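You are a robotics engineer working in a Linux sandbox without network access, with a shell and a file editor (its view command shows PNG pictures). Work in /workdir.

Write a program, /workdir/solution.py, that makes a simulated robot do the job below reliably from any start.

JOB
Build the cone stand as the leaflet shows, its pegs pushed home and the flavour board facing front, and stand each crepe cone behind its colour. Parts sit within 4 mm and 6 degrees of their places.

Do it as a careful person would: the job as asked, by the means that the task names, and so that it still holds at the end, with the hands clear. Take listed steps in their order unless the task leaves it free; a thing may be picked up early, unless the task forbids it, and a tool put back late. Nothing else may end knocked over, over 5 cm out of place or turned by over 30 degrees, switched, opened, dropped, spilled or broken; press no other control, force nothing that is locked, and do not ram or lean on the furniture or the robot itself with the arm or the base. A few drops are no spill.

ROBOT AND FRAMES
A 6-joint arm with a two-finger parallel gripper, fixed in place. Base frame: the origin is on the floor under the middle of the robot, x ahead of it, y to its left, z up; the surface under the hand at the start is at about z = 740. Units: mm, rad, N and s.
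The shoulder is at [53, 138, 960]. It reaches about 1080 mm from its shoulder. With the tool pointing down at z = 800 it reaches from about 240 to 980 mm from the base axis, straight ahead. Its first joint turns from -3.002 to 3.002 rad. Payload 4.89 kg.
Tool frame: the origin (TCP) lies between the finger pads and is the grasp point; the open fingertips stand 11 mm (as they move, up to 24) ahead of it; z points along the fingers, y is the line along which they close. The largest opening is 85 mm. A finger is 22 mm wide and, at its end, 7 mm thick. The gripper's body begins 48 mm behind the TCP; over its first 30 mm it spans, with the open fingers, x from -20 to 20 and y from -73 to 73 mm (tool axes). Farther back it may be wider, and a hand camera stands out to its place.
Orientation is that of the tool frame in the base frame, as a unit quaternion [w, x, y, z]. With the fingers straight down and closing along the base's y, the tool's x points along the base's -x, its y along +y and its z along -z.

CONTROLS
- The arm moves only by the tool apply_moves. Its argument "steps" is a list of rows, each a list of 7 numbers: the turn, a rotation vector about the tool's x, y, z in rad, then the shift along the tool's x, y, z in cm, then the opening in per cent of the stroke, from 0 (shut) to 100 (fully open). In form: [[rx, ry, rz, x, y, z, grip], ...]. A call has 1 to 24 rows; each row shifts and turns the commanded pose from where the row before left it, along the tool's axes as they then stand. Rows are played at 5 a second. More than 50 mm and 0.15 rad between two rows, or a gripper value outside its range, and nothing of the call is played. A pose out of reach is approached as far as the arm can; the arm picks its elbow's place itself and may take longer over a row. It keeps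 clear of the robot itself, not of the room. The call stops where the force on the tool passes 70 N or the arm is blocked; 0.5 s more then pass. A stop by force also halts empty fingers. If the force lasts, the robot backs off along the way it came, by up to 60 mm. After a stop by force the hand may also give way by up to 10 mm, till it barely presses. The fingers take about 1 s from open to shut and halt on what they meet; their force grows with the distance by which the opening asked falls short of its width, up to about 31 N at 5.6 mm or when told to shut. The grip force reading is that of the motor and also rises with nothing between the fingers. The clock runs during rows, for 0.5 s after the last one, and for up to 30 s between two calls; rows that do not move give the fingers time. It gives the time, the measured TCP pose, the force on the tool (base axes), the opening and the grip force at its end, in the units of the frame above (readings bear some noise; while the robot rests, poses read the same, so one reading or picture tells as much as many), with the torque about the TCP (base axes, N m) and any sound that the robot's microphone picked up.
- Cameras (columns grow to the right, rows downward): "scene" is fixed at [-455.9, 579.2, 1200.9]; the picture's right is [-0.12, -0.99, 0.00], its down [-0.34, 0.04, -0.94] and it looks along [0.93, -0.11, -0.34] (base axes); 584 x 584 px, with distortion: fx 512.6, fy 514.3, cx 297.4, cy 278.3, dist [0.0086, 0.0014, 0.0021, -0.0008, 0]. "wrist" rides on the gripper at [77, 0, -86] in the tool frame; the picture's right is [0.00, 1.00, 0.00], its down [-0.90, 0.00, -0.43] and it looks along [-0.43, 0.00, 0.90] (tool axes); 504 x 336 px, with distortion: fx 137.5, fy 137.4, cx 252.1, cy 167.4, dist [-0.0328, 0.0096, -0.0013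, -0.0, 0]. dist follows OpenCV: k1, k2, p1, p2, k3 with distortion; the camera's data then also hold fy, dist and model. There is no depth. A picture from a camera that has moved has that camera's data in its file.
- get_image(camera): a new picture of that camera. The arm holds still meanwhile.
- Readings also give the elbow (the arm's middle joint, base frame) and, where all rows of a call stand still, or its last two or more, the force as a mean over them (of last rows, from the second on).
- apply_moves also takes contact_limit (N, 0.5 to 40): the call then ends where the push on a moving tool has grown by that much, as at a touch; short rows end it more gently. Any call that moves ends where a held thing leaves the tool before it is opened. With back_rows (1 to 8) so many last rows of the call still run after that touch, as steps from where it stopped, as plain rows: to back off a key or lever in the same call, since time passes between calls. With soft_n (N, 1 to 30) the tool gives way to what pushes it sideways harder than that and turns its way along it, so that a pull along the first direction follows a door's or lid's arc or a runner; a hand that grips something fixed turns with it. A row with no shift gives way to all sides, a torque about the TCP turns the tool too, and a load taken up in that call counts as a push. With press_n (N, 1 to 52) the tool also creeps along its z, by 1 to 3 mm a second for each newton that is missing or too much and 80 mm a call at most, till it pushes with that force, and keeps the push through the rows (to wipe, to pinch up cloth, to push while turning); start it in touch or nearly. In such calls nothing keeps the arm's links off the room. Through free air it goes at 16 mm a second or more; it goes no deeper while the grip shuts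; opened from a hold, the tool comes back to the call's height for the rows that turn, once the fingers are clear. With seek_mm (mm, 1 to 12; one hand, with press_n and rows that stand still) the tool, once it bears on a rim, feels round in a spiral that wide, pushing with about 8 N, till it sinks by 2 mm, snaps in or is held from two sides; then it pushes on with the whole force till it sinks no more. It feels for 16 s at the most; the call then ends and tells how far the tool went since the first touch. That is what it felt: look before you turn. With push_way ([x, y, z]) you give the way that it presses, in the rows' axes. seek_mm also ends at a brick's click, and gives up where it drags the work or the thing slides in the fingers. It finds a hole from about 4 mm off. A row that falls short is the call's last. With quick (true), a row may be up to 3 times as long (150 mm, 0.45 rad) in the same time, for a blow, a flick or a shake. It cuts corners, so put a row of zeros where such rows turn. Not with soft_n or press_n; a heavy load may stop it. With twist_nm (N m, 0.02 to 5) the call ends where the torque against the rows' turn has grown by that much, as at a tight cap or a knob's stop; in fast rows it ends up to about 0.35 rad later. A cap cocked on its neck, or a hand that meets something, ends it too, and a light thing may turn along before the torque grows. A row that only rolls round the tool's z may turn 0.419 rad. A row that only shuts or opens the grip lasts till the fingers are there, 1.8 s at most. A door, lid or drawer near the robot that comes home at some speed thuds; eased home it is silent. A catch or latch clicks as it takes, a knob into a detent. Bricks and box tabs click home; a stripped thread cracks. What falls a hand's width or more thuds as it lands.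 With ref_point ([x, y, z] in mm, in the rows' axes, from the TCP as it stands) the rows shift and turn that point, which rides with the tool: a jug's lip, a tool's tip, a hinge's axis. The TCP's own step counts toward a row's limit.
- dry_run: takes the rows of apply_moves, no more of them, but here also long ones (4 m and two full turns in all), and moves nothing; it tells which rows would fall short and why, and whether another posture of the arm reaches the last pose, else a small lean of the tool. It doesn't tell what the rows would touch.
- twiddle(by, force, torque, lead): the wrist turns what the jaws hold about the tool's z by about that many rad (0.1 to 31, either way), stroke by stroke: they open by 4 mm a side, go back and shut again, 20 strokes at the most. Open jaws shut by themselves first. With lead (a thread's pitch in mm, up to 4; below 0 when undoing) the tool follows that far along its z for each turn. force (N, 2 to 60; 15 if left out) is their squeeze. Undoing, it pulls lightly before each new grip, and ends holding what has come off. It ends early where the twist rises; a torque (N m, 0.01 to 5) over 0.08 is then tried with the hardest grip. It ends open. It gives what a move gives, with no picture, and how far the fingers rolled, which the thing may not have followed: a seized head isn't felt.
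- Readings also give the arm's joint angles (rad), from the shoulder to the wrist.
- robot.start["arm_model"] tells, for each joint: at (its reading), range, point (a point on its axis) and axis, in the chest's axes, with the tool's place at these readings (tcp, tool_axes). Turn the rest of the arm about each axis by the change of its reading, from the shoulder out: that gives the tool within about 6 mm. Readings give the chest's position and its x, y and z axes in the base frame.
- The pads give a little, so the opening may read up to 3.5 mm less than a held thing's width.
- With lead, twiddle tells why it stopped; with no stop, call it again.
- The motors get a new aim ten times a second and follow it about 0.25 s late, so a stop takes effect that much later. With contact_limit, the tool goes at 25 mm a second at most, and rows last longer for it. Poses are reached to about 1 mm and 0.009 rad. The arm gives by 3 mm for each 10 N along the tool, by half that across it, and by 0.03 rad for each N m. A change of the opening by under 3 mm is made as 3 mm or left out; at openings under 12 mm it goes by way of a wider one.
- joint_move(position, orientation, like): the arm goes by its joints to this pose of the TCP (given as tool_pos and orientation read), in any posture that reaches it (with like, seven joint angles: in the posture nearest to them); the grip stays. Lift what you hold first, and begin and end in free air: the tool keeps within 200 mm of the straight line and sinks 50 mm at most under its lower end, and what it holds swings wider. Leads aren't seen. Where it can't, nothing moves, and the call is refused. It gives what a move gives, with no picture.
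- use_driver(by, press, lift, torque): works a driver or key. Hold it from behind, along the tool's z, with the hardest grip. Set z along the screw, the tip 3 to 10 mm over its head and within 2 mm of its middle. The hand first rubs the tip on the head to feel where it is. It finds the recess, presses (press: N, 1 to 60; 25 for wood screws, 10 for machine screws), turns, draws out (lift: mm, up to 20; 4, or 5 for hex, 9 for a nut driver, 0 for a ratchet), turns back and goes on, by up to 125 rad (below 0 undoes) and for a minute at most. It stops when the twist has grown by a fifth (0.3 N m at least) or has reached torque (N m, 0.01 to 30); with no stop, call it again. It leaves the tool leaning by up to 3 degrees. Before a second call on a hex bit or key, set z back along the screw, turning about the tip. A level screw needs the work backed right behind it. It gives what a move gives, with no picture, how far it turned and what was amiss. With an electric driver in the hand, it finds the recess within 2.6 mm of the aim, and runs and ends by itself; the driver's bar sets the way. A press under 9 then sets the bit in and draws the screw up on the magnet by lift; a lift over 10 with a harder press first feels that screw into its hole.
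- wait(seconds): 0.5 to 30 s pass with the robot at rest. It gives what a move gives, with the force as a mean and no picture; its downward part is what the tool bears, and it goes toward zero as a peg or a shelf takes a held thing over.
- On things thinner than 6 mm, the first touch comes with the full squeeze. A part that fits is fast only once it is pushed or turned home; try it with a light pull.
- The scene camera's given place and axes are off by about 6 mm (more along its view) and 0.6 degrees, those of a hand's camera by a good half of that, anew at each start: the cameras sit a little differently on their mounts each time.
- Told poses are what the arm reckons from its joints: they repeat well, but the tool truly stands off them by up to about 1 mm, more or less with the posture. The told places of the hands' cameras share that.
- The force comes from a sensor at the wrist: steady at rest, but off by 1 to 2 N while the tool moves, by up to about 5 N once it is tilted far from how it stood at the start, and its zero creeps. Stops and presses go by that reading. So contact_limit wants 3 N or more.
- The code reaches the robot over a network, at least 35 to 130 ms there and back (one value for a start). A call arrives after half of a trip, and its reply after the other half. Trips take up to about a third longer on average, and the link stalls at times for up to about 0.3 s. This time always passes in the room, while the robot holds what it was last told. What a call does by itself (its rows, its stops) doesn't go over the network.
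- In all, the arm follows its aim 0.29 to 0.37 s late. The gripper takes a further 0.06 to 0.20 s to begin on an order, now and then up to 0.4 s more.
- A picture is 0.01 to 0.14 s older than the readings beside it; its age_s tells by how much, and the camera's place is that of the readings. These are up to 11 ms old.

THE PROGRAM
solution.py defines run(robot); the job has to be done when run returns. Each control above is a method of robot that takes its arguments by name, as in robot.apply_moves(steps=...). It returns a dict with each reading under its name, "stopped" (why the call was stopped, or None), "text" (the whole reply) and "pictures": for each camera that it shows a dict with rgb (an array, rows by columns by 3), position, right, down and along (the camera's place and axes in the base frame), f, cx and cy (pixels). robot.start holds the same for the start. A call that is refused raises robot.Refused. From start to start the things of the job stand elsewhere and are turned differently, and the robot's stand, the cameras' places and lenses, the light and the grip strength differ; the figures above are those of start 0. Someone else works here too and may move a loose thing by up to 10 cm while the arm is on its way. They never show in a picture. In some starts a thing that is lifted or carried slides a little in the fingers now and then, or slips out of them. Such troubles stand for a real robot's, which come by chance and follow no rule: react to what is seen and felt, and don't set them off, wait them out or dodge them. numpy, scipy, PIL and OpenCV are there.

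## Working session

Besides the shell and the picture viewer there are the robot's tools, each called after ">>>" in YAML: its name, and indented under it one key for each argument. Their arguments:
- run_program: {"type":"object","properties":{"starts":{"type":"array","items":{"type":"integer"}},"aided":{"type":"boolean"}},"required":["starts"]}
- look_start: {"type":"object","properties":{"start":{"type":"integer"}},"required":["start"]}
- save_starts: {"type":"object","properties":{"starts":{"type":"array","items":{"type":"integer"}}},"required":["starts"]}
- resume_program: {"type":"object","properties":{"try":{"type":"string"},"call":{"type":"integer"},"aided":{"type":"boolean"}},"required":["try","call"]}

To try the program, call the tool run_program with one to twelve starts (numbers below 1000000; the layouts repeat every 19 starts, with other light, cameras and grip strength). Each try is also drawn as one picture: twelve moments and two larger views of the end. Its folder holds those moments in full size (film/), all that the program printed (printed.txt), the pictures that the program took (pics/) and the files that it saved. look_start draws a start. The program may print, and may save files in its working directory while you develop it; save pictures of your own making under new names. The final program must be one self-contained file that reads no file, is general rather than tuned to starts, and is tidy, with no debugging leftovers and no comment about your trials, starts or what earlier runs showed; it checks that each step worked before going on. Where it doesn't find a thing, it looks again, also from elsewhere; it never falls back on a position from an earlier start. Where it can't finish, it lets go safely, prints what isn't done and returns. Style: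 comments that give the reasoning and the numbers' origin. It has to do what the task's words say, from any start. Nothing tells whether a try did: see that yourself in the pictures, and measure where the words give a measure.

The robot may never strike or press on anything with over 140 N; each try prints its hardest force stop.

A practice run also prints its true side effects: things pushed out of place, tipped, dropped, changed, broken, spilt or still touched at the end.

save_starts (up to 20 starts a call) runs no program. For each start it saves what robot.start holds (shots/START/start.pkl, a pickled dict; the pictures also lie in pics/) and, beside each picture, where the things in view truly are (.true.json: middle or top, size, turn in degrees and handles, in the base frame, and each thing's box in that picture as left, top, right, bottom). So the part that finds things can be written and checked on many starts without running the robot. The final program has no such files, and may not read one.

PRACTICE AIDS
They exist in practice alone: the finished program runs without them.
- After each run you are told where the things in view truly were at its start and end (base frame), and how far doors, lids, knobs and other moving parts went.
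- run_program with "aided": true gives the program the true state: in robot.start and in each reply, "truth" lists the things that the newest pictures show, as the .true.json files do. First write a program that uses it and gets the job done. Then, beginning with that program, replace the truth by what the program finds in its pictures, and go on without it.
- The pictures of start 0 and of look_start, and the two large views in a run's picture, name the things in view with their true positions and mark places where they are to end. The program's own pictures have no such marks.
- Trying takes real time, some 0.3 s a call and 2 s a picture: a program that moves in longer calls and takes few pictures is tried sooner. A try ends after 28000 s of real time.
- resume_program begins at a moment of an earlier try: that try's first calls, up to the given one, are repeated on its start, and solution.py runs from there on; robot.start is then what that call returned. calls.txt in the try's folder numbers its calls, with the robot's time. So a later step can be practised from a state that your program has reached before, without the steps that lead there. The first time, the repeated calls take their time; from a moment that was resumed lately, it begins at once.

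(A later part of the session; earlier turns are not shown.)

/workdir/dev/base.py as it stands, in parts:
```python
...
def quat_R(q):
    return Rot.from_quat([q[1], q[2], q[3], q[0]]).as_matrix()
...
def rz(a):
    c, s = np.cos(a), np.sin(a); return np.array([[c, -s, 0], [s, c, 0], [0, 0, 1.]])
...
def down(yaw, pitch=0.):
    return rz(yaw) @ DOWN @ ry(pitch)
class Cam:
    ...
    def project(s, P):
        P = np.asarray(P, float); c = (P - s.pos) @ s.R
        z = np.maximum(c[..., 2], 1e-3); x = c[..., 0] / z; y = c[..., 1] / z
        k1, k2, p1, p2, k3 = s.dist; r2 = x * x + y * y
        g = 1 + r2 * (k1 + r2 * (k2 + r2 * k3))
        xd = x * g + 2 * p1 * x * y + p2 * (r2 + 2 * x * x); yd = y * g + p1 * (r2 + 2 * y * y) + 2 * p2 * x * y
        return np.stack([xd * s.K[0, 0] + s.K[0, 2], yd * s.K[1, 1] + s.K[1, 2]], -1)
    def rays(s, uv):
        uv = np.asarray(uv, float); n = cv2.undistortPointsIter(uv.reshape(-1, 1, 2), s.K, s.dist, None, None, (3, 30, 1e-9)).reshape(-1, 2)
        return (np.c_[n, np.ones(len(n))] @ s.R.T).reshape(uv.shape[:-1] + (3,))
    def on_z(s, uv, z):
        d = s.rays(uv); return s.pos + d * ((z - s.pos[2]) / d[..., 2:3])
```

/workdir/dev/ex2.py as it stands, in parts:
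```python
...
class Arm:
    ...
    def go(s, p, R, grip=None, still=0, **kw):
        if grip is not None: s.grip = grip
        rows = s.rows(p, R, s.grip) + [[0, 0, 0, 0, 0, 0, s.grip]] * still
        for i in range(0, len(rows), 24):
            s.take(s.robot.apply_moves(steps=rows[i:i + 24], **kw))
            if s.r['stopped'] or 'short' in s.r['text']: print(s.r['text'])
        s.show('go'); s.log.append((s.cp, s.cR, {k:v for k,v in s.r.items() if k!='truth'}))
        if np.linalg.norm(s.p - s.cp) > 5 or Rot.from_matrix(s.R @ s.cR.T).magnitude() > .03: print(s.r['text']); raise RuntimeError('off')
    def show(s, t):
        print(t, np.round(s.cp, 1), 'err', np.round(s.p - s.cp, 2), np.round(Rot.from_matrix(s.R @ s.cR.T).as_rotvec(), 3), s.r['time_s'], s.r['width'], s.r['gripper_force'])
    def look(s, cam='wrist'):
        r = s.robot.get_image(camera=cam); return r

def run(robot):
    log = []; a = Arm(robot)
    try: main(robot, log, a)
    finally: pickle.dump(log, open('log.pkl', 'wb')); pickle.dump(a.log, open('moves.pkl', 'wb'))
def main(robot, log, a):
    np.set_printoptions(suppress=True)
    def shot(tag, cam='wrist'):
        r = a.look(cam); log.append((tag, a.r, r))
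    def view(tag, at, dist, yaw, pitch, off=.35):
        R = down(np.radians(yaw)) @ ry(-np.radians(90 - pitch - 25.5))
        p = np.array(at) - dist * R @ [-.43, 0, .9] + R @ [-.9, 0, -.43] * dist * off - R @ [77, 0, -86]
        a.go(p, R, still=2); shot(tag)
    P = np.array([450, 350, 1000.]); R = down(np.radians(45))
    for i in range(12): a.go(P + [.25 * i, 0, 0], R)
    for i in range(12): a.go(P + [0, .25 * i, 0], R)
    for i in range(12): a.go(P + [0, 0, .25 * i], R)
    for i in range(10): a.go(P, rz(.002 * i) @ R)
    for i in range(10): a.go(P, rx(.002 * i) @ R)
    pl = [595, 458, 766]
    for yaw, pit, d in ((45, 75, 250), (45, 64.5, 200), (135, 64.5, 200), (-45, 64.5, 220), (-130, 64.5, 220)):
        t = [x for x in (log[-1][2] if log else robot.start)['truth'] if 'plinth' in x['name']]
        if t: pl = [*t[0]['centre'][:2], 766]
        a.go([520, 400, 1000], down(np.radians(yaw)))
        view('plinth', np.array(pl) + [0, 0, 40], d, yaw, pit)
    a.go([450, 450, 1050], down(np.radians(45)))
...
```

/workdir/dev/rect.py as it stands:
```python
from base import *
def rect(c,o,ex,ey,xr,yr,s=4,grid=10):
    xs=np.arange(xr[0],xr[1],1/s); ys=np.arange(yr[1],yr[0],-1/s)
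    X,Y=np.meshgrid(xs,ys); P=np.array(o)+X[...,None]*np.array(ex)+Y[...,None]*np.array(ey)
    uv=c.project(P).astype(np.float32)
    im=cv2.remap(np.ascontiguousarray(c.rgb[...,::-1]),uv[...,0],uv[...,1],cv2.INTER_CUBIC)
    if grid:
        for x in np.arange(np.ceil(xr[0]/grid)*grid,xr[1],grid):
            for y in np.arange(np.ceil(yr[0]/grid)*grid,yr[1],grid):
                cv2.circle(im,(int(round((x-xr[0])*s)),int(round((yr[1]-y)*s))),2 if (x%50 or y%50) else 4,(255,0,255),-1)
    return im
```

View /workdir/v/a.png

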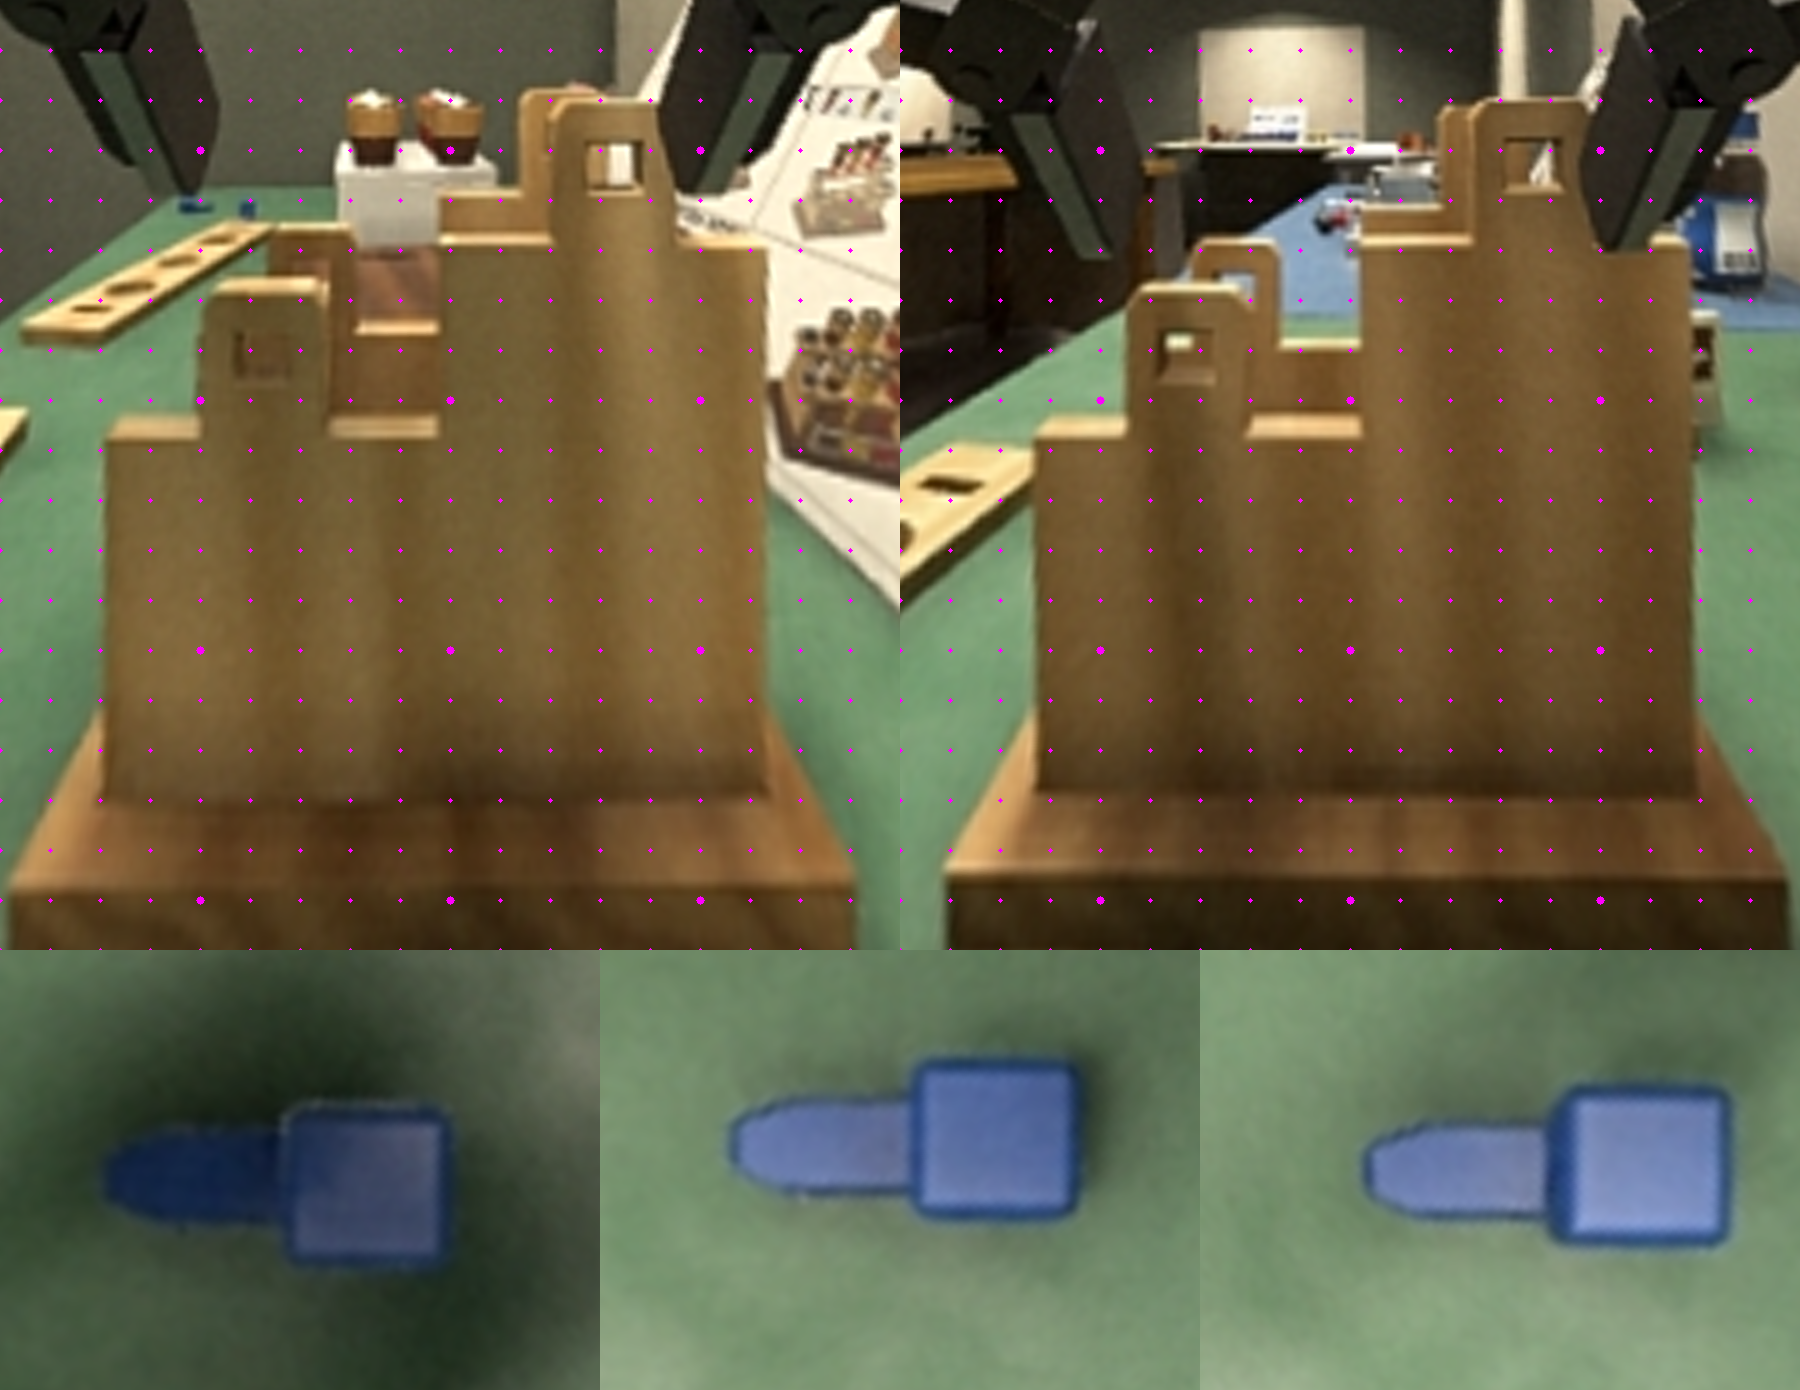

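```bash
cd /workdir; cat > dev/ba.py <<'EOF'
from base import *
from scipy.ndimage import gaussian_filter1d
from scipy.optimize import least_squares
def T(R=np.eye(3),p=(0,0,0)):
    M=np.eye(4); M[:3,:3]=R; M[:3,3]=p; return M
def ap(M,P): return np.asarray(P)@M[:3,:3].T+M[:3,3]
def ex(v): return T(Rot.from_rotvec(v[3:6]).as_matrix(),v[:3])
def rectl(cx,cy,w,h,ch=0):
    a,b=w/2,h/2
    if not ch: L=[(-a,-b),(a,-b),(a,b),(-a,b)]
    else: L=[(-a+ch,-b),(a-ch,-b),(a,-b+ch),(a,b-ch),(a-ch,b),(-a+ch,b),(-a,b-ch),(-a,-b+ch)]
    return np.array(L)+[cx,cy]
def circ(cx,cy,r,n=24):
    t=np.arange(n)*2*np.pi/n; return np.c_[cx+r*np.cos(t),cy+r*np.sin(t)]*1.0
class Prism:
    def __init__(s,loops,z0,z1,F=np.eye(4),counts=None,skip=()):
        s.loops=[np.array(l,float) for l in loops]; s.z0,s.z1,s.F=z0,z1,F; s.skip=skip
        s.lo=np.r_[s.loops[0].min(0),z0]; s.hi=np.r_[s.loops[0].max(0),z1]; s._m=None
    def mask(s):
        if s._m is None:
            sz=np.ceil((s.hi-s.lo)[:2]*4).astype(int)+2; m=np.zeros(sz[::-1],np.uint8)
            for i,l in enumerate(s.loops): cv2.fillPoly(m,[np.round((l-s.lo[:2])*4*16).astype(np.int32)],int(i==0),8,4)
            s._m=m
        return s._m
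    def hides(s,P,eye):
        Fi=np.linalg.inv(s.F); a=ap(Fi,P); d=ap(Fi,eye)-a; d=np.where(abs(d)<1e-9,1e-9,d)
        t0=(s.lo-a)/d; t1=(s.hi-a)/d
        tn=np.maximum(np.minimum(t0,t1).max(1),0); tf=np.minimum(np.maximum(t0,t1).min(1),1)
        k=np.where(tn<tf)[0]; out=np.zeros(len(P),bool)
        if len(k):
            t=tn[k,None]+(tf-tn)[k,None]*np.linspace(.01,.99,24); q=np.round((a[k,None,:2]+t[...,None]*d[k,None,:2]-s.lo[:2])*4).astype(int)
            out[k]=s.mask()[q[...,1],q[...,0]].any(1)
        return out
    def edges(s,ref=None,step=3.):
        ref=ref or s; P,Tn,N=[],[],[]
        for li,(l,l0) in enumerate(zip(s.loops,ref.loops)):
            area=np.sum(l[:,0]*np.roll(l[:,1],-1)-l[:,1]*np.roll(l[:,0],-1)); sg=np.sign(area)*(1 if li==0 else -1)
            d=np.roll(l,-1,0)-l; ln=np.linalg.norm(np.roll(l0,-1,0)-l0,axis=1); t=d/np.linalg.norm(d,axis=1)[:,None]; n=sg*np.c_[t[:,1],-t[:,0]]
            for i in range(len(l)):
                if ln[i]<2.5: continue
                m=max(1,int((ln[i]-2)/step)); f=.5+(np.arange(m)-(m-1)/2)*step/ln[i]
                for z,u in ((s.z0,-1),(s.z1,1)):
                    if (u,li>0) in s.skip: continue
                    for ff in f: P.append([*(l[i]+d[i]*ff),z]); Tn.append([*t[i],0]); N.append([*n[i],u])
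            for i in range(len(l)):
                if n[i]@n[i-1]>.3 or (0,li>0) in s.skip: continue
                m=max(1,int((ref.z1-ref.z0-2)/step)); f=.5+(np.arange(m)-(m-1)/2)*step/(ref.z1-ref.z0)
                for ff in f: P.append([*l[i],s.z0+ff*(s.z1-s.z0)]); Tn.append([0,0,1]); N.append([*(n[i]+n[i-1]),0])
        return ap(s.F,np.array(P)),np.array(Tn)@s.F[:3,:3].T,np.array(N)@s.F[:3,:3].T
YZ=T(np.array([[0,0,1.],[1,0,0],[0,1,0]]))
def plinth(d):
    return [Prism([rectl(0,0,d['L'],d['W']),rectl(-d['gx'],d['gy'],d['gw'],d['gl']),rectl(d['gx'],d['gy'],d['gw'],d['gl']),rectl(0,d['by'],d['bl'],d['bw'])],0,26,skip=((-1,True),(0,True),(-1,False),(0,False)))]
def shelf(d):
    return [Prism([rectl(0,0,d['L'],d['W'],3)]+[rectl(s*d['sx'],0,d['sw'],d['sl']) for s in(-1,1)]+[circ(s*d['hx'],0,d['hr']) for s in(-1,0,1)],0,12,skip=((0,True),))]
def cheek(d):
    a=d['L']/2; w=d['tw']/2; c=d['c']; y1,y2,h1,h2,th,sy=d['y1'],d['y2'],d['h1'],d['h2'],d['th'],d['sy']
    o=[(-a,0),(a,0),(a,h2),(y2+w,h2),(y2+w,h2+th-c),(y2+w-c,h2+th),(y2-w+c,h2+th),(y2-w,h2+th-c),(y2-w,h2),(sy,h2),(sy,h1),(y1+w,h1),(y1+w,h1+th-c),(y1+w-c,h1+th),(y1-w+c,h1+th),(y1-w,h1+th-c),(y1-w,h1),(-a,h1)]
    return [Prism([o,rectl(y1,h1+d['hz'],d['hw'],d['hh']),rectl(y2,h2+d['hz'],d['hw'],d['hh'])],-d['t']/2,d['t']/2,YZ)]
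def peg(d):
    x0=d['L']/2; x1=x0-d['hl']; w=d['w']/2
    return [Prism([rectl((x0+x1)/2,0,d['hl'],d['hw'])],0,d['hh']),Prism([[(x1,-w),(x1,w),(-x0+d['tl'],w),(-x0,d['tw']/2),(-x0,-d['tw']/2),(-x0+d['tl'],-w)]],d['z0'],d['h'])]
def box(d): return [Prism([rectl(0,0,d['L'],d['W'])],0,d['H'])]
def gripper(w):
    h=w/2; tip=11+np.sqrt(57.5**2-(h-5.7)**2)-44; m=2.5
    out=[Prism([[(-45,-150),(45,-150),(45,-80),(22,-58),(-22,-58),(-45,-80)]],-23,23,YZ)]
    for s in(-1,1):
        out.append(Prism([np.array([(h-m,tip+m),(h+16,tip+m),(h+16,tip-40),(h-m,tip-40)])*[s,1]],-11-m,11+m,YZ))
        out.append(Prism([np.array([(h-m,tip-36),(h+35,tip-43),(75,-90),(0,-90),(0,-75)])*[s,1]],-21,21,YZ))
    return out
def measure(c,P,Tn,r):
    u=c.project(P); t=c.project(P+Tn*.5)-u; t/=np.linalg.norm(t,axis=1)[:,None]+1e-9; n=np.c_[-t[:,1],t[:,0]]
    s=np.arange(-r-2,r+2.01,.25)
    q=(u[:,None,None]+s[None,:,None,None]*n[:,None,None]+np.array([-1,0,1.])[None,None,:,None]*t[:,None,None]).astype(np.float32)
    if not hasattr(c,'f32'): c.f32=c.rgb.astype(np.float32)
    v=cv2.remap(c.f32,q[...,0].reshape(len(u),-1),q[...,1].reshape(len(u),-1),cv2.INTER_CUBIC).reshape(len(u),len(s),3,3).mean(2)
    g=np.linalg.norm(gaussian_filter1d(v,1.6,axis=1,order=1),axis=2)*4
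    pk=np.zeros_like(g,bool); pk[:,1:-1]=(g[:,1:-1]>=g[:,:-2])&(g[:,1:-1]>g[:,2:]); pk&=abs(s)<=r
    sc=pk*np.minimum(g,60)*np.exp(-.5*(s/(r*.6))**2); k=np.clip(sc.argmax(1),1,len(s)-2); i=np.arange(len(u))
    a,b,cc=g[i,k-1],g[i,k],g[i,k+1]; off=s[k]+.25*np.clip(.5*(a-cc)/np.minimum(a-2*b+cc,-1e-6),-1,1)
    return u+off[:,None]*n,n,np.where(sc.max(1)>0,np.clip((b-8)/25,0,1),0)
NOM=T(np.array([[0,1,0],[-.9028,0,-.4301],[-.4301,0,.9028]]).T,(77,0,-86))
class View(Cam):
    def __init__(s,rd,pic):
        super().__init__(pic); s.w=rd['width']; s.T0=T(s.R,s.pos); s.tool=s.T0@np.linalg.inv(NOM); s.K0=s.K.copy(); s.d0=s.dist.copy()
    def set(s,he,dv=None,k=None):
        M=s.T0
        if dv is not None: M=M.copy(); M[:3,3]+=dv[:3]; M[:3,:3]=Rot.from_rotvec(dv[3:]).as_matrix()@M[:3,:3]
        M=M@ex(he); s.R,s.pos=M[:3,:3],M[:3,3]
        if k is not None: s.K=s.K0+np.array([[k[0],0,k[1]],[0,k[0],k[2]],[0,0,0]]); s.dist=s.d0+[k[3],0,0,0,0]
def visible(c,P,N,occ):
    u=c.project(P); H,W=c.rgb.shape[:2]
    ok=((P-c.pos)@c.R[:,2]>20)&(u[:,0]>8)&(u[:,0]<W-8)&(u[:,1]>8)&(u[:,1]<H-8)
    Q=P+.45*N
    for M,prs in occ:
        Mi=np.linalg.inv(M)
        for p in prs:
            k=np.where(ok)[0]; ok[k]&=~p.hides(ap(Mi,Q[k]),ap(Mi,c.pos))
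    return ok
def alledges(prs,refs=None):
    E=[p.edges(r) for p,r in zip(prs,refs or prs)]; return [np.vstack([e[i] for e in E]) for i in range(3)]
EOF
cat > dev/m1.py <<'EOF'
from ba import *
np.set_printoptions(suppress=True,precision=3,linewidth=170)
L=pickle.load(open('runs/005_start0/log.pkl','rb'))
V=[View(L[i][1],L[i][2]['pictures']['wrist']) for i in range(17)]
print(np.linalg.inv(T(quat_R(L[0][1]['orientation']),L[0][1]['tool_pos']))@V[0].T0)
D={'plinth':dict(L=280,W=180,gx=112,gy=8,gw=10,gl=135,by=-74,bl=182,bw=9.5),
   'shelf':dict(L=290,W=56,sx=112,sw=10,sl=27,hx=68,hr=18),
   'cheek':dict(L=134,tw=25,c=4,y1=-35,y2=35,h1=94,h2=132,th=30,sy=0,hz=18,hw=11,hh=11,t=9),
   'peg':dict(L=37,hl=16,hw=16,hh=17,w=10,tl=7,tw=5,z0=0,h=9),
   'rack':dict(L=92,W=156,H=24)}
MK={'plinth':plinth,'shelf':shelf,'cheek':cheek,'peg':peg,'rack':box}
O=[('plinth',595,458,740,132),('shelf',290,471,740,-49),('shelf',583,216,740,-30),('cheek',383,641,744,-38),('cheek',427,607,744,-38),('peg',198,717,740,-76),('peg',285,656,740,143),('rack',405,624,740,-38)]
free=[(k,q) for k in D for q in D[k] if (k,q) not in (('peg','z0'),('plinth','L'),('shelf','L'),('cheek','h2'))]
no,nv=len(O),len(V)
def unpack(x):
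    he=x[:6]; k=x[6:10]; op=x[10:10+4*no].reshape(no,4); dv=x[10+4*no:10+4*no+6*nv].reshape(nv,6); dd=x[10+4*no+6*nv:]
    d={k_:dict(v) for k_,v in D.items()}
    for (k_,q),e in zip(free,dd): d[k_][q]+=e
    Ms=[T(rz(np.radians(o[4])+p[3]),np.array(o[1:4])+p[:3]) for o,p in zip(O,op)]
    return he,k,Ms,dv,d
REF={k:MK[k](D[k]) for k in D}
x=np.zeros(10+4*no+6*nv+len(free))
E0={k:alledges(REF[k]) for k in D}
dE={}
for k,q in free:
    d=dict(D[k]); d[q]+=.1; dE[k,q]=(alledges(MK[k](d),REF[k])[0]-E0[k][0])/.1
def pts(x):
    dd=x[10+4*no+6*nv:]; P={k:E0[k][0].copy() for k in D}
    for (k,q),e in zip(free,dd): P[k]+=e*dE[k,q]
    return P
for it,r in enumerate((6,6,5,4,3,2.5,2,1.5,1.5,1.5,1.5)):
    he,k,Ms,dv,d=unpack(x); PR={k_:MK[k_](d[k_]) for k_ in D}; P=pts(x); obs=[]
    for vi,c in enumerate(V):
        c.set(he,dv[vi],k); occ=[(M,PR[o[0]]) for o,M in zip(O,Ms)]+[(c.tool,gripper(c.w))]
        for oi,(o,M) in enumerate(zip(O,Ms)):
            if np.linalg.norm(M[:3,3]-c.pos)>(220 if o[0]=='peg' else 400): continue
            W=ap(M,P[o[0]]); ok=visible(c,W,E0[o[0]][2]@M[:3,:3].T,occ); idx=np.where(ok)[0]
            if len(idx)<5: continue
            u,n,w=measure(c,W[idx],E0[o[0]][1][idx]@M[:3,:3].T,r); obs.append((vi,oi,idx,u,n,w))
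    prior=np.r_[[4]*3,[.007]*3,[1e-3,1e-3,1e-3,1e-5] if it<7 else [1,1,1,.005],[2,2,.3,.02]*no,([.01]*3+[1e-5]*3 if it<5 else [.3]*3+[.001]*3)*nv,[.01 if it<2 else 3]*len(free)]
    def res(x):
        he,k,Ms,dv,d=unpack(x); P=pts(x); out=[]
        for vi,c in enumerate(V): c.set(he,dv[vi],k)
        for vi,oi,idx,u,n,w in obs: out.append(((V[vi].project(ap(Ms[oi],P[O[oi][0]][idx]))-u)*n).sum(1))
        return np.concatenate(out)
    w0=np.concatenate([o[5] for o in obs]); e=res(x)
    J=np.stack([(res(x+np.eye(len(x))[i]*1e-5)-e)/1e-5 for i in range(len(x))],1); dx=np.zeros(len(x))
    for _ in range(8):
        ee=e+J@dx; w=w0/(1+(ee/(r*.25))**2)*.3
        dx=np.linalg.solve(J.T@(J*w[:,None])+np.diag(prior**-2.),-J.T@(w*e)-x/prior**2)
    x+=dx; e=res(x); print(it,len(e),np.median(abs(e[w0>.5])),x[:10])
he,k,Ms,dv,d=unpack(x)
for k_ in d: print(k_,{q:round(float(v),2) for q,v in d[k_].items()})
for o,M in zip(O,Ms): print(o,M[:3,3],np.degrees(np.arctan2(M[1,0],M[0,0])).round(2))
print(dv*[1,1,1,1000,1000,1000])
pickle.dump((he,k,Ms,dv,d),open('v/ba.pkl','wb'))
P=pts(x); ims=[]
for vi in (1,5,8,10,11,15):
    im=cv2.resize(V[vi].rgb[...,::-1],None,fx=3,fy=3,interpolation=cv2.INTER_CUBIC)
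    for v,oi,idx,u,n,w in obs:
        if v==vi:
            for p in V[v].project(ap(Ms[oi],P[O[oi][0]][idx])): cv2.circle(im,tuple(np.round((p*3+1)*8).astype(int)),8,(255,0,255),-1,8,3)
    ims.append(im[0:640,300:1250])
cv2.imwrite('v/a.png',np.vstack([np.hstack(ims[i:i+2]) for i in (0,2,4)]))
EOF
time python3 dev/m1.py
```

```text
[[  0.     -0.902  -0.432  76.695]
 [  1.     -0.      0.     -1.12 ]
 [ -0.     -0.432   0.902 -86.359]
 [  0.      0.      0.      1.   ]]
0 14125 0.8468141404307317 [ 1.59  -1.019 -4.372 -0.002  0.004  0.002 -0.    -0.    -0.     0.   ]
1 13069 0.4825522452228617 [ 0.863 -0.359 -6.69   0.     0.01   0.002 -0.    -0.    -0.     0.   ]
2 12898 0.18724067505043993 [ 0.461 -0.313 -7.304  0.     0.013  0.001 -0.    -0.    -0.     0.   ]
3 13009 0.174814530106053 [ 0.439 -0.335 -7.351  0.     0.013  0.001 -0.    -0.    -0.     0.   ]
4 13013 0.16859480086954717 [ 0.428 -0.326 -7.357  0.     0.013  0.001 -0.    -0.    -0.     0.   ]
5 13005 0.14161432095484747 [ 0.474 -0.312 -7.498  0.     0.012  0.001  0.    -0.    -0.     0.   ]
6 13015 0.1379087157637046 [ 0.472 -0.289 -7.493  0.     0.012  0.001  0.    -0.    -0.     0.   ]
7 13018 0.13241964735087028 [-0.003 -0.47  -7.376  0.001  0.012  0.001  0.02  -0.423 -0.303  0.   ]
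8 12998 0.13255443559209687 [-0.029 -0.483 -7.374  0.001  0.012  0.001  0.02  -0.441 -0.309  0.   ]
9 12994 0.13185772341950344 [-0.02  -0.482 -7.379  0.001  0.012  0.001  0.023 -0.439 -0.308  0.   ]
10 12996 0.13239575186274474 [-0.026 -0.479 -7.373  0.001  0.012  0.001  0.021 -0.44  -0.307  0.   ]
plinth {'L': 280.0, 'W': 179.95, 'gx': 112.01, 'gy': 10.0, 'gw': 9.13, 'gl': 139.85, 'by': -76.0, 'bl': 180.88, 'bw': 8.61}
shelf {'L': 290.0, 'W': 55.79, 'sx': 111.88, 'sw': 10.17, 'sl': 27.38, 'hx': 67.99, 'hr': 18.14}
cheek {'L': 139.02, 'tw': 25.59, 'c': 3.18, 'y1': -36.87, 'y2': 36.86, 'h1': 91.73, 'h2': 132.0, 'th': 30.28, 'sy': 0.06, 'hz': 16.68, 'hw': 11.54, 'hh': 11.16, 't': 8.46}
peg {'L': 35.91, 'hl': 14.6, 'hw': 16.01, 'hh': 15.61, 'w': 8.62, 'tl': 6.77, 'tw': 5.32, 'z0': 0.0, 'h': 7.51}
rack {'L': 95.94, 'W': 159.71, 'H': 19.65}
('plinth', 595, 458, 740, 132) [594.945 458.291 739.915] 132.15
('shelf', 290, 471, 740, -49) [290.172 471.011 739.87 ] -48.68
('shelf', 583, 216, 740, -30) [580.539 210.647 740.066] -29.51
('cheek', 383, 641, 744, -38) [382.548 641.53  743.895] -38.03
('cheek', 427, 607, 744, -38) [426.621 606.951 743.909] -38.12
('peg', 198, 717, 740, -76) [197.552 717.018 739.992] -76.12
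('peg', 285, 656, 740, 143) [285.088 655.705 739.968] 143.26
('rack', 405, 624, 740, -38) [404.455 624.35  740.285] -38.05
[[ 0.019 -0.023  0.011 -0.089 -0.057  0.037]
 [-0.027 -0.058 -0.112 -0.274 -0.036 -0.051]
 [ 0.141  0.031  0.079  0.221 -0.424 -0.055]
 [ 0.025 -0.023 -0.028 -0.088 -0.103 -0.011]
 [ 0.02   0.052 -0.038  0.116 -0.114 -0.031]
 [-0.075 -0.129  0.043 -0.334  0.203  0.017]
 [-0.036 -0.071  0.047 -0.172  0.192  0.017]
 [ 0.081  0.026  0.052 -0.029 -0.158 -0.173]
 [ 0.094  0.163  0.023  0.27  -0.293  0.364]
 [-0.088 -0.055  0.107 -0.168  0.314  0.092]
 [-0.074 -0.024  0.014 -0.331  0.205  0.123]
 [ 0.05  -0.019 -0.151 -0.215 -0.126  0.224]
 [-0.055  0.016  0.041 -0.158 -0.159  0.257]
 [ 0.005  0.192 -0.04   0.19   0.13   0.184]
 [-0.01  -0.001 -0.005  0.008  0.014 -0.008]
 [ 0.07   0.008  0.066 -0.046 -0.143  0.069]
 [-0.047  0.016 -0.01   0.006  0.136 -0.06 ]]
real	0m17.189s
user	0m20.032s
sys	0m0.408s
```

View /workdir/v/a.png

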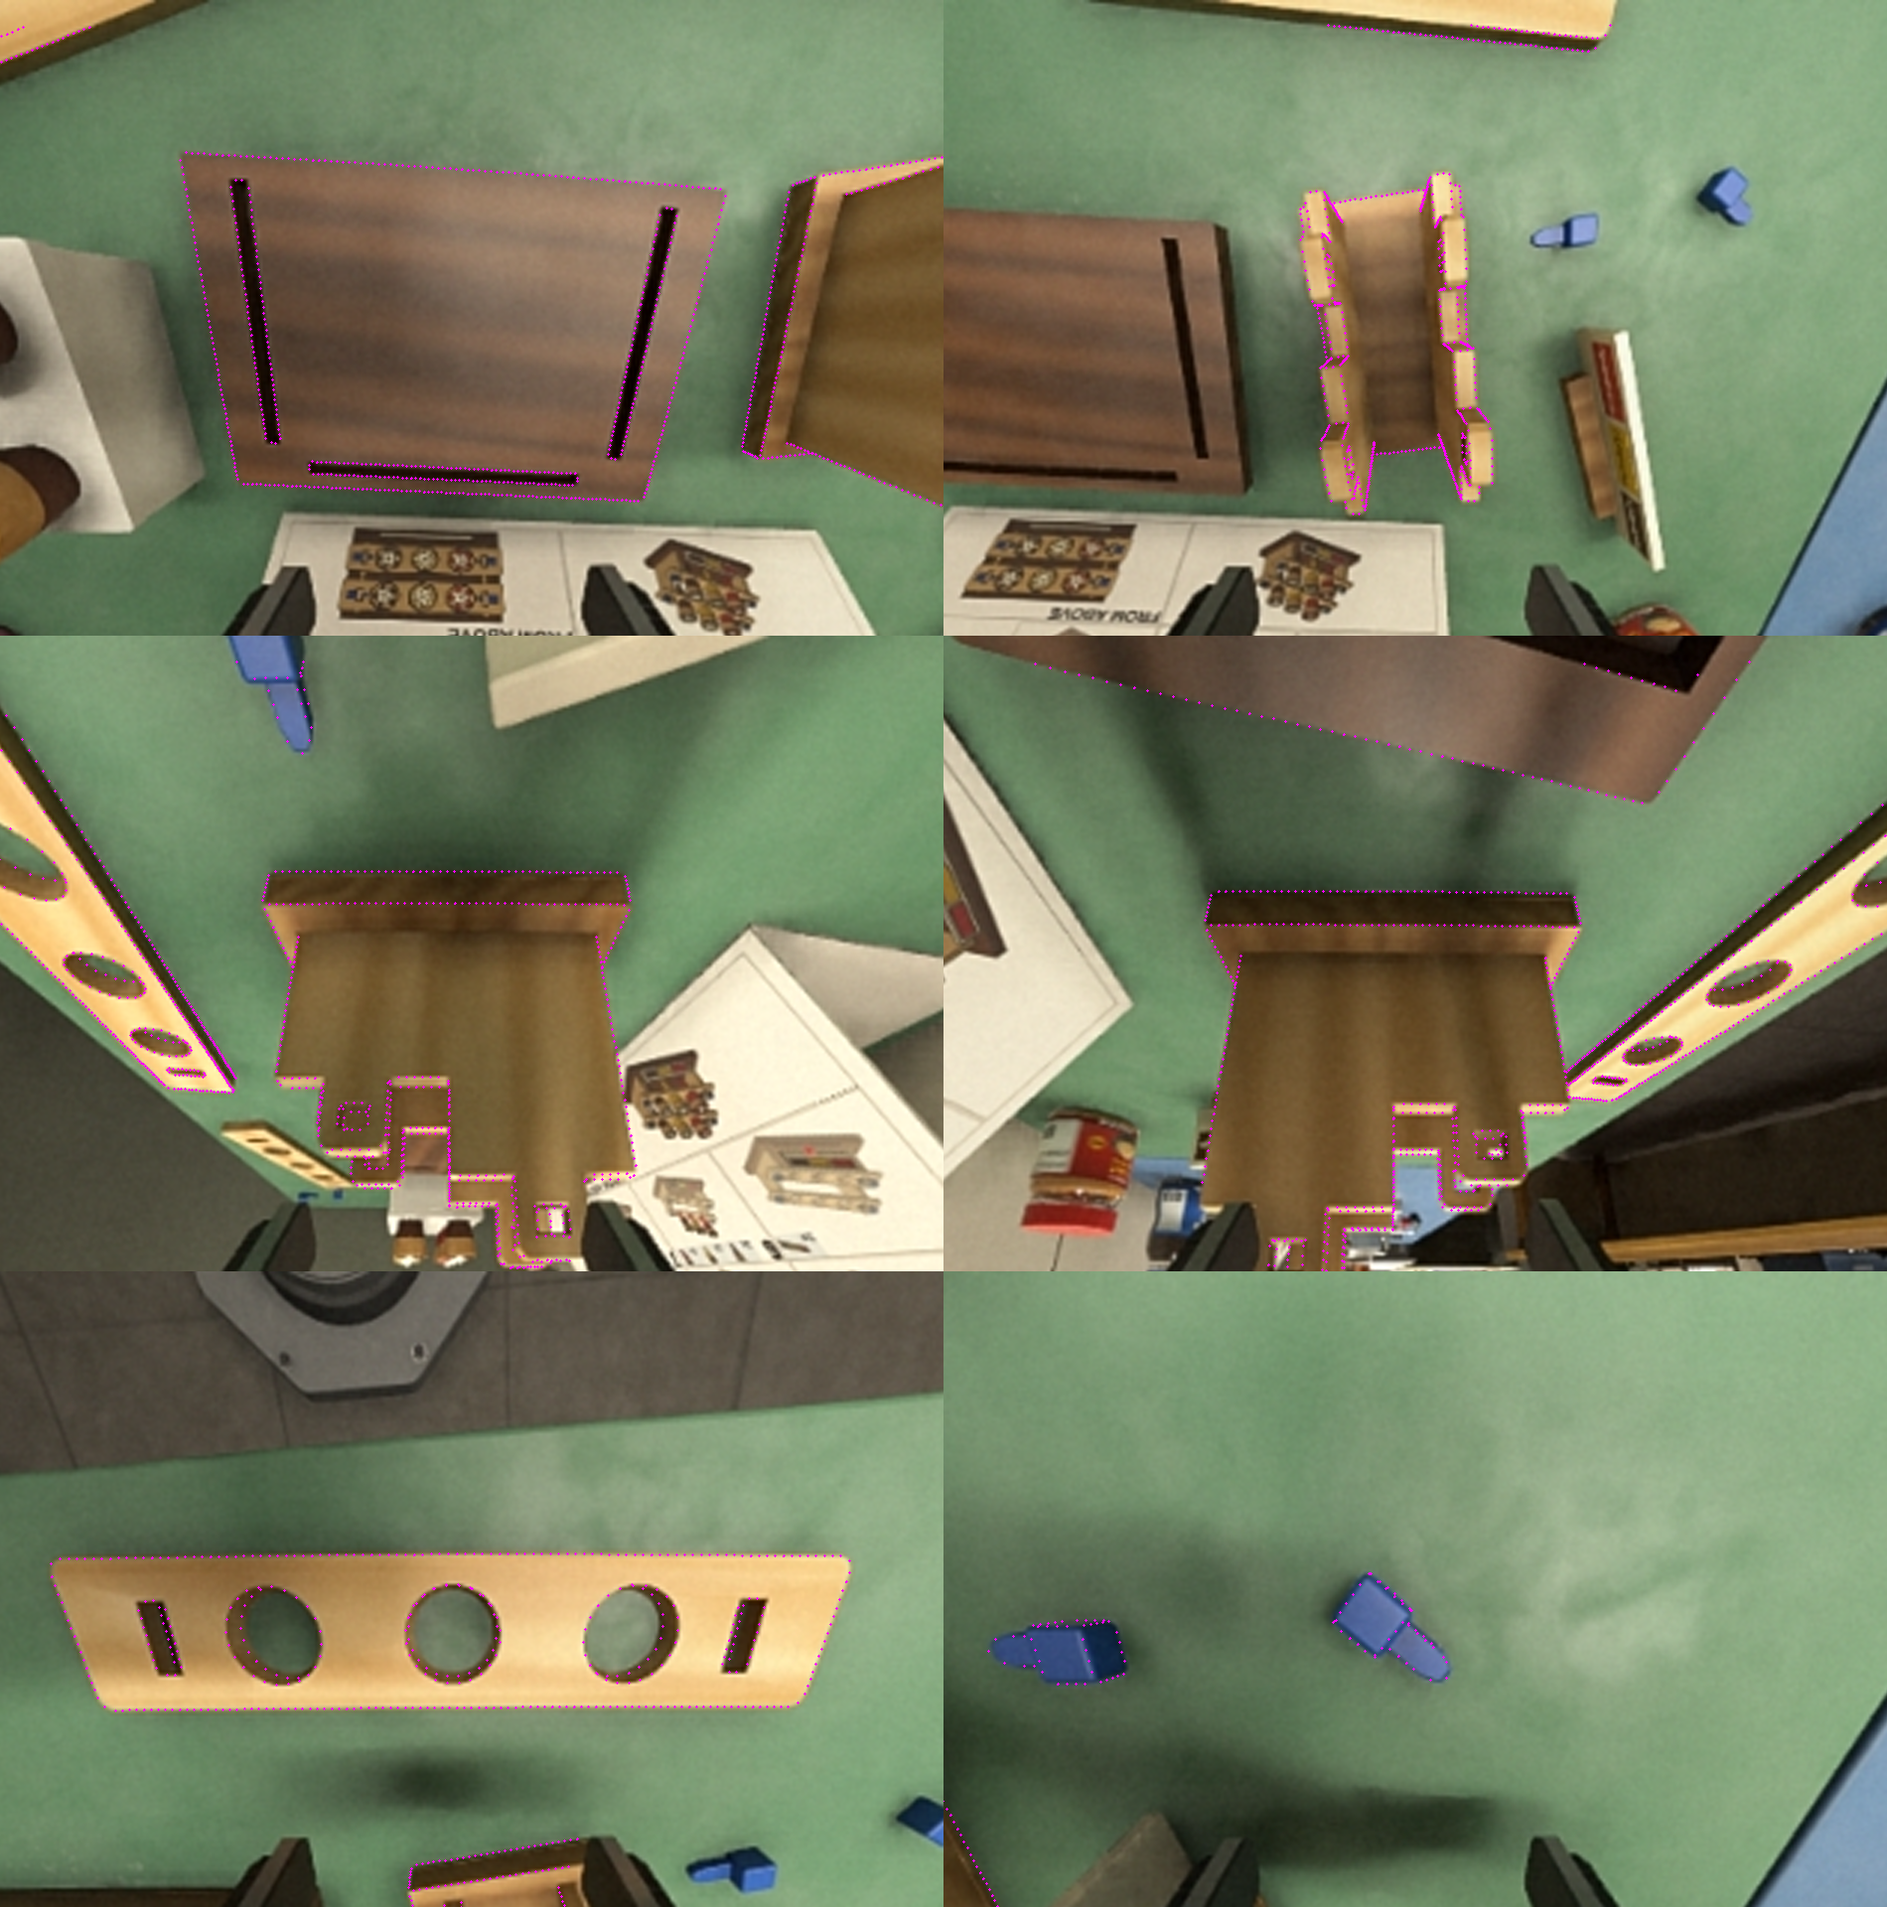

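```bash
cd /workdir; cat > dev/m2.py <<'EOF'
from ba import *
from rect import rect
np.set_printoptions(suppress=True,precision=3,linewidth=170)
L4=pickle.load(open('runs/004_start0/log.pkl','rb')); print([l[1]['joint angles'][6] for l in L4[:12]])
he,k,Ms,dv,d=pickle.load(open('v/ba.pkl','rb'))
L=pickle.load(open('runs/003_start0/log.pkl','rb'))
V=[View(l[1],l[2]['pictures']['wrist']) for l in L]
for v in V: v.set(he,None,k)
# leaflet corners by triangulation
def tri(obs):
    A=np.zeros((3,3));b=np.zeros(3)
    for v,uv in obs:
        r=v.rays(np.array([uv],float))[0]; r/=np.linalg.norm(r); M=np.eye(3)-np.outer(r,r); A+=M; b+=M@v.pos
    return np.linalg.solve(A,b)
f=lambda x,y:(503-(x-.5)/2,335-(y-.5)/2)
print('TL',tri([(V[1],f(378,265)),(V[2],f(1243-1008,271)),(V[3],f(95,944-672))]))
print('TR',tri([(V[2],f(1893-1008,271)),(V[3],f(722,943-672)),(V[4],f(1567-1008,944-672))]))
s=2016/1932
print('BR',V[12].on_z([[447*s/2,(1054*s-672)/2]],740),'BL',V[18].on_z([[348*s/2,(921*s-672)/2]],740))
R=rz(np.radians(-45))
a=rect(V[14],np.array([788,236,740]),R[:,0],[0,0,1],(-130,130),(-10,160),4)
b=rect(V[13],np.array([814,263,875]),R[:,0],R[:,1],(-130,130),(-85,85),4)
R=rz(np.radians(68))
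c=rect(V[19],np.array([342,795,744])-4*R[:,1],R[:,0],[0,0,1],(-130,130),(-10,70),4)
L5=pickle.load(open('runs/005_start0/log.pkl','rb')); v=View(L5[5][1],L5[5][2]['pictures']['wrist']); v.set(he,None,k)
e=rect(v,np.array([342,795,744])-4*R[:,1],R[:,0],[0,0,1],(-130,130),(-10,70),4)
cv2.imwrite('v/a.png',np.vstack([np.hstack([a,b]),np.hstack([c,e])]))
EOF
python3 dev/m2.py
```

```text
[-0.223, -0.248, -1.766, -3.046, -3.061, -3.061, 0.072, 0.065, -3.04, -3.06, -1.447, -0.604]
TL [ 592.706  863.142 1004.823]
TR [ 877.79   551.666 1005.109]
BR [[772.207 454.306 740.   ]] BL [[484.462 760.269 740.   ]]
```

View /workdir/v/a.png

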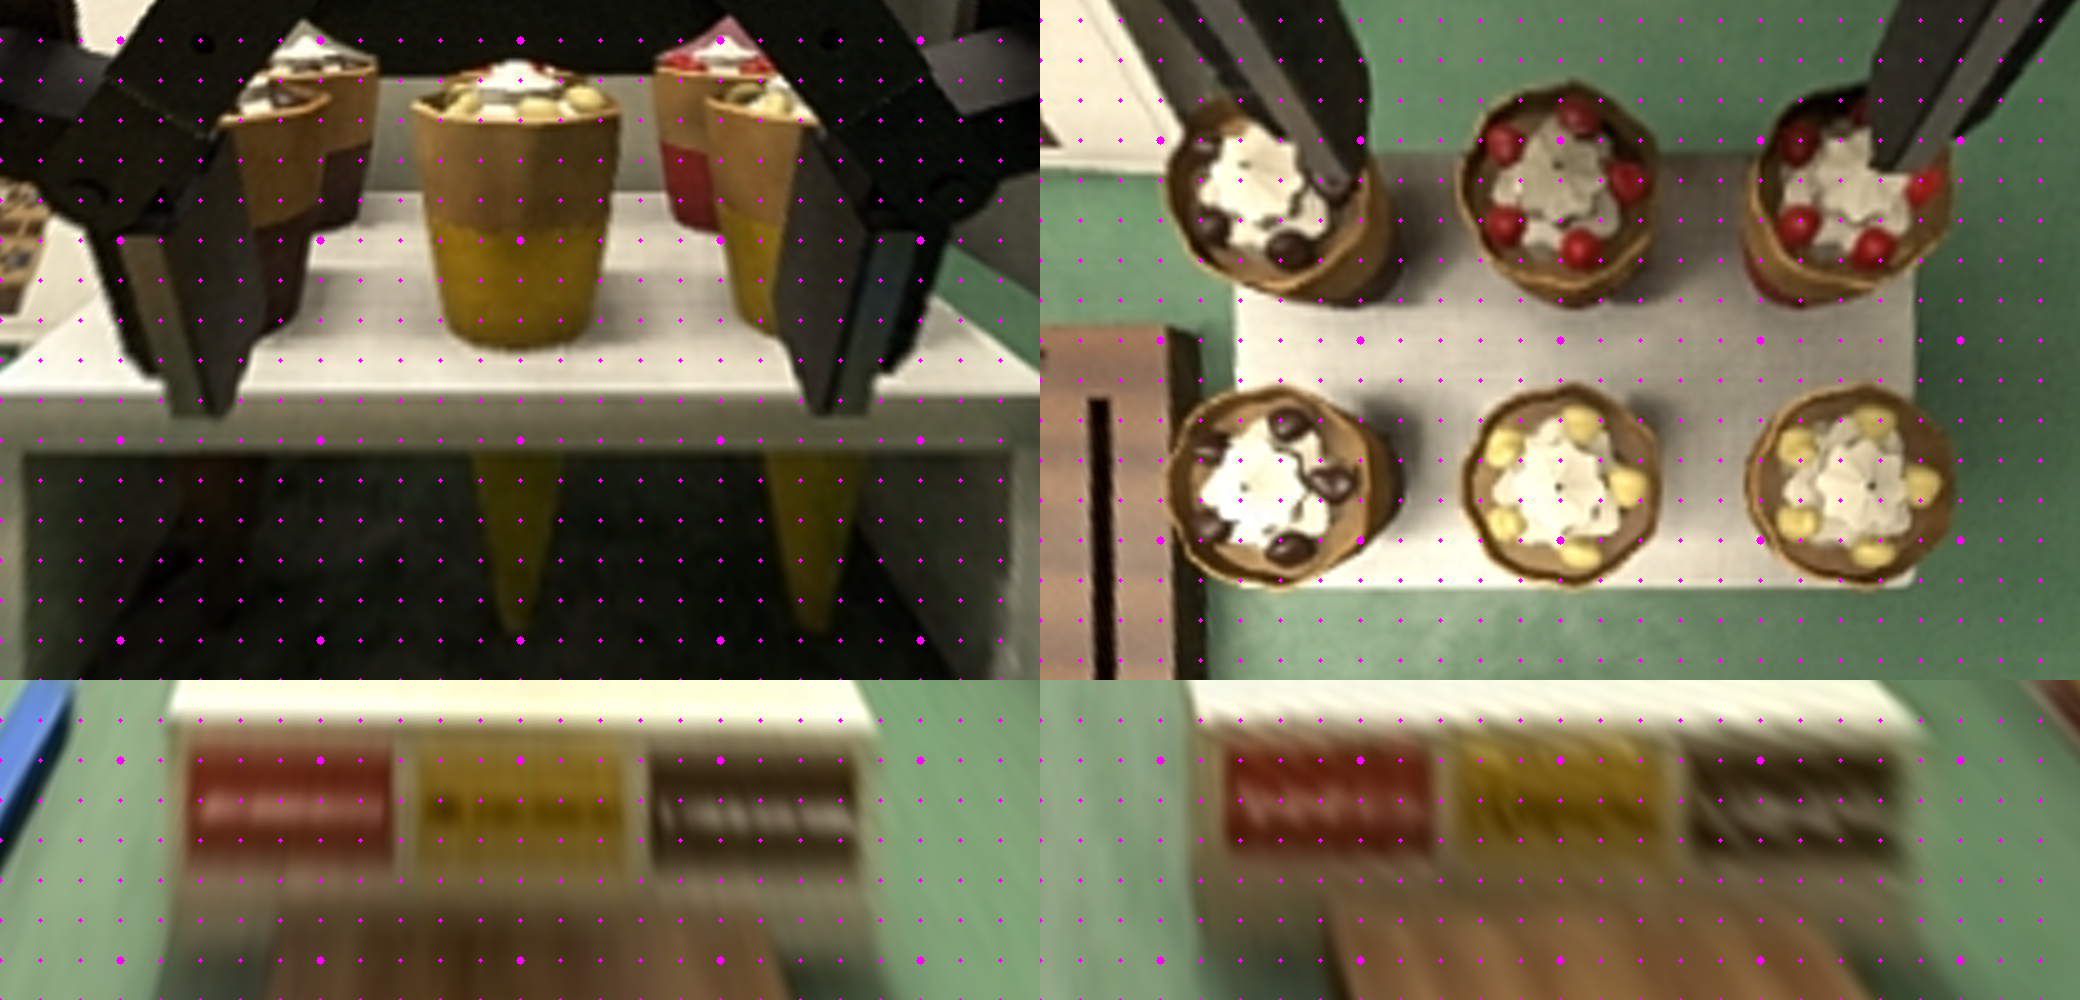

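```bash
cd /workdir; python3 - <<'EOF'
s=open('dev/ex2.py').read()
i=s.index('def main(')
s=s[:i].replace("s.show('go'); ","").replace("; pickle.dump(a.log, open('moves.pkl', 'wb'))","")+'''def main(robot, log, a):
    def shot(tag, cam='wrist'):
        r = a.look(cam); log.append((tag, a.r, r))
    for az, r, tilt in [(0, 640, 0), (25, 600, 0), (50, 600, 0), (75, 640, 0), (70, 760, 15), (42, 720, 15), (15, 780, 15)]:
        az = np.radians(az)
        a.go([r * np.cos(az), r * np.sin(az), 1100], down(az, -np.radians(tilt)), still=1); shot('survey')
    shot('scene', 'scene')
    t = [x for x in log[-1][2]['truth'] + robot.start['truth'] if 'plinth' in x['name']][0]
    c = np.array(t['centre']); az = np.arctan2(c[1], c[0])
    for dy in (-1.9, 0, 1.9):
        y = az - .2 + dy
        a.go(np.r_[c[:2] + 50 * np.array([np.cos(y), np.sin(y)]), 990], down(y), still=1); shot('cal')
'''
open('dev/ex3.py','w').write(s)
EOF
cat dev/base.py dev/ex3.py > solution.py
```

```text
(no output)
```

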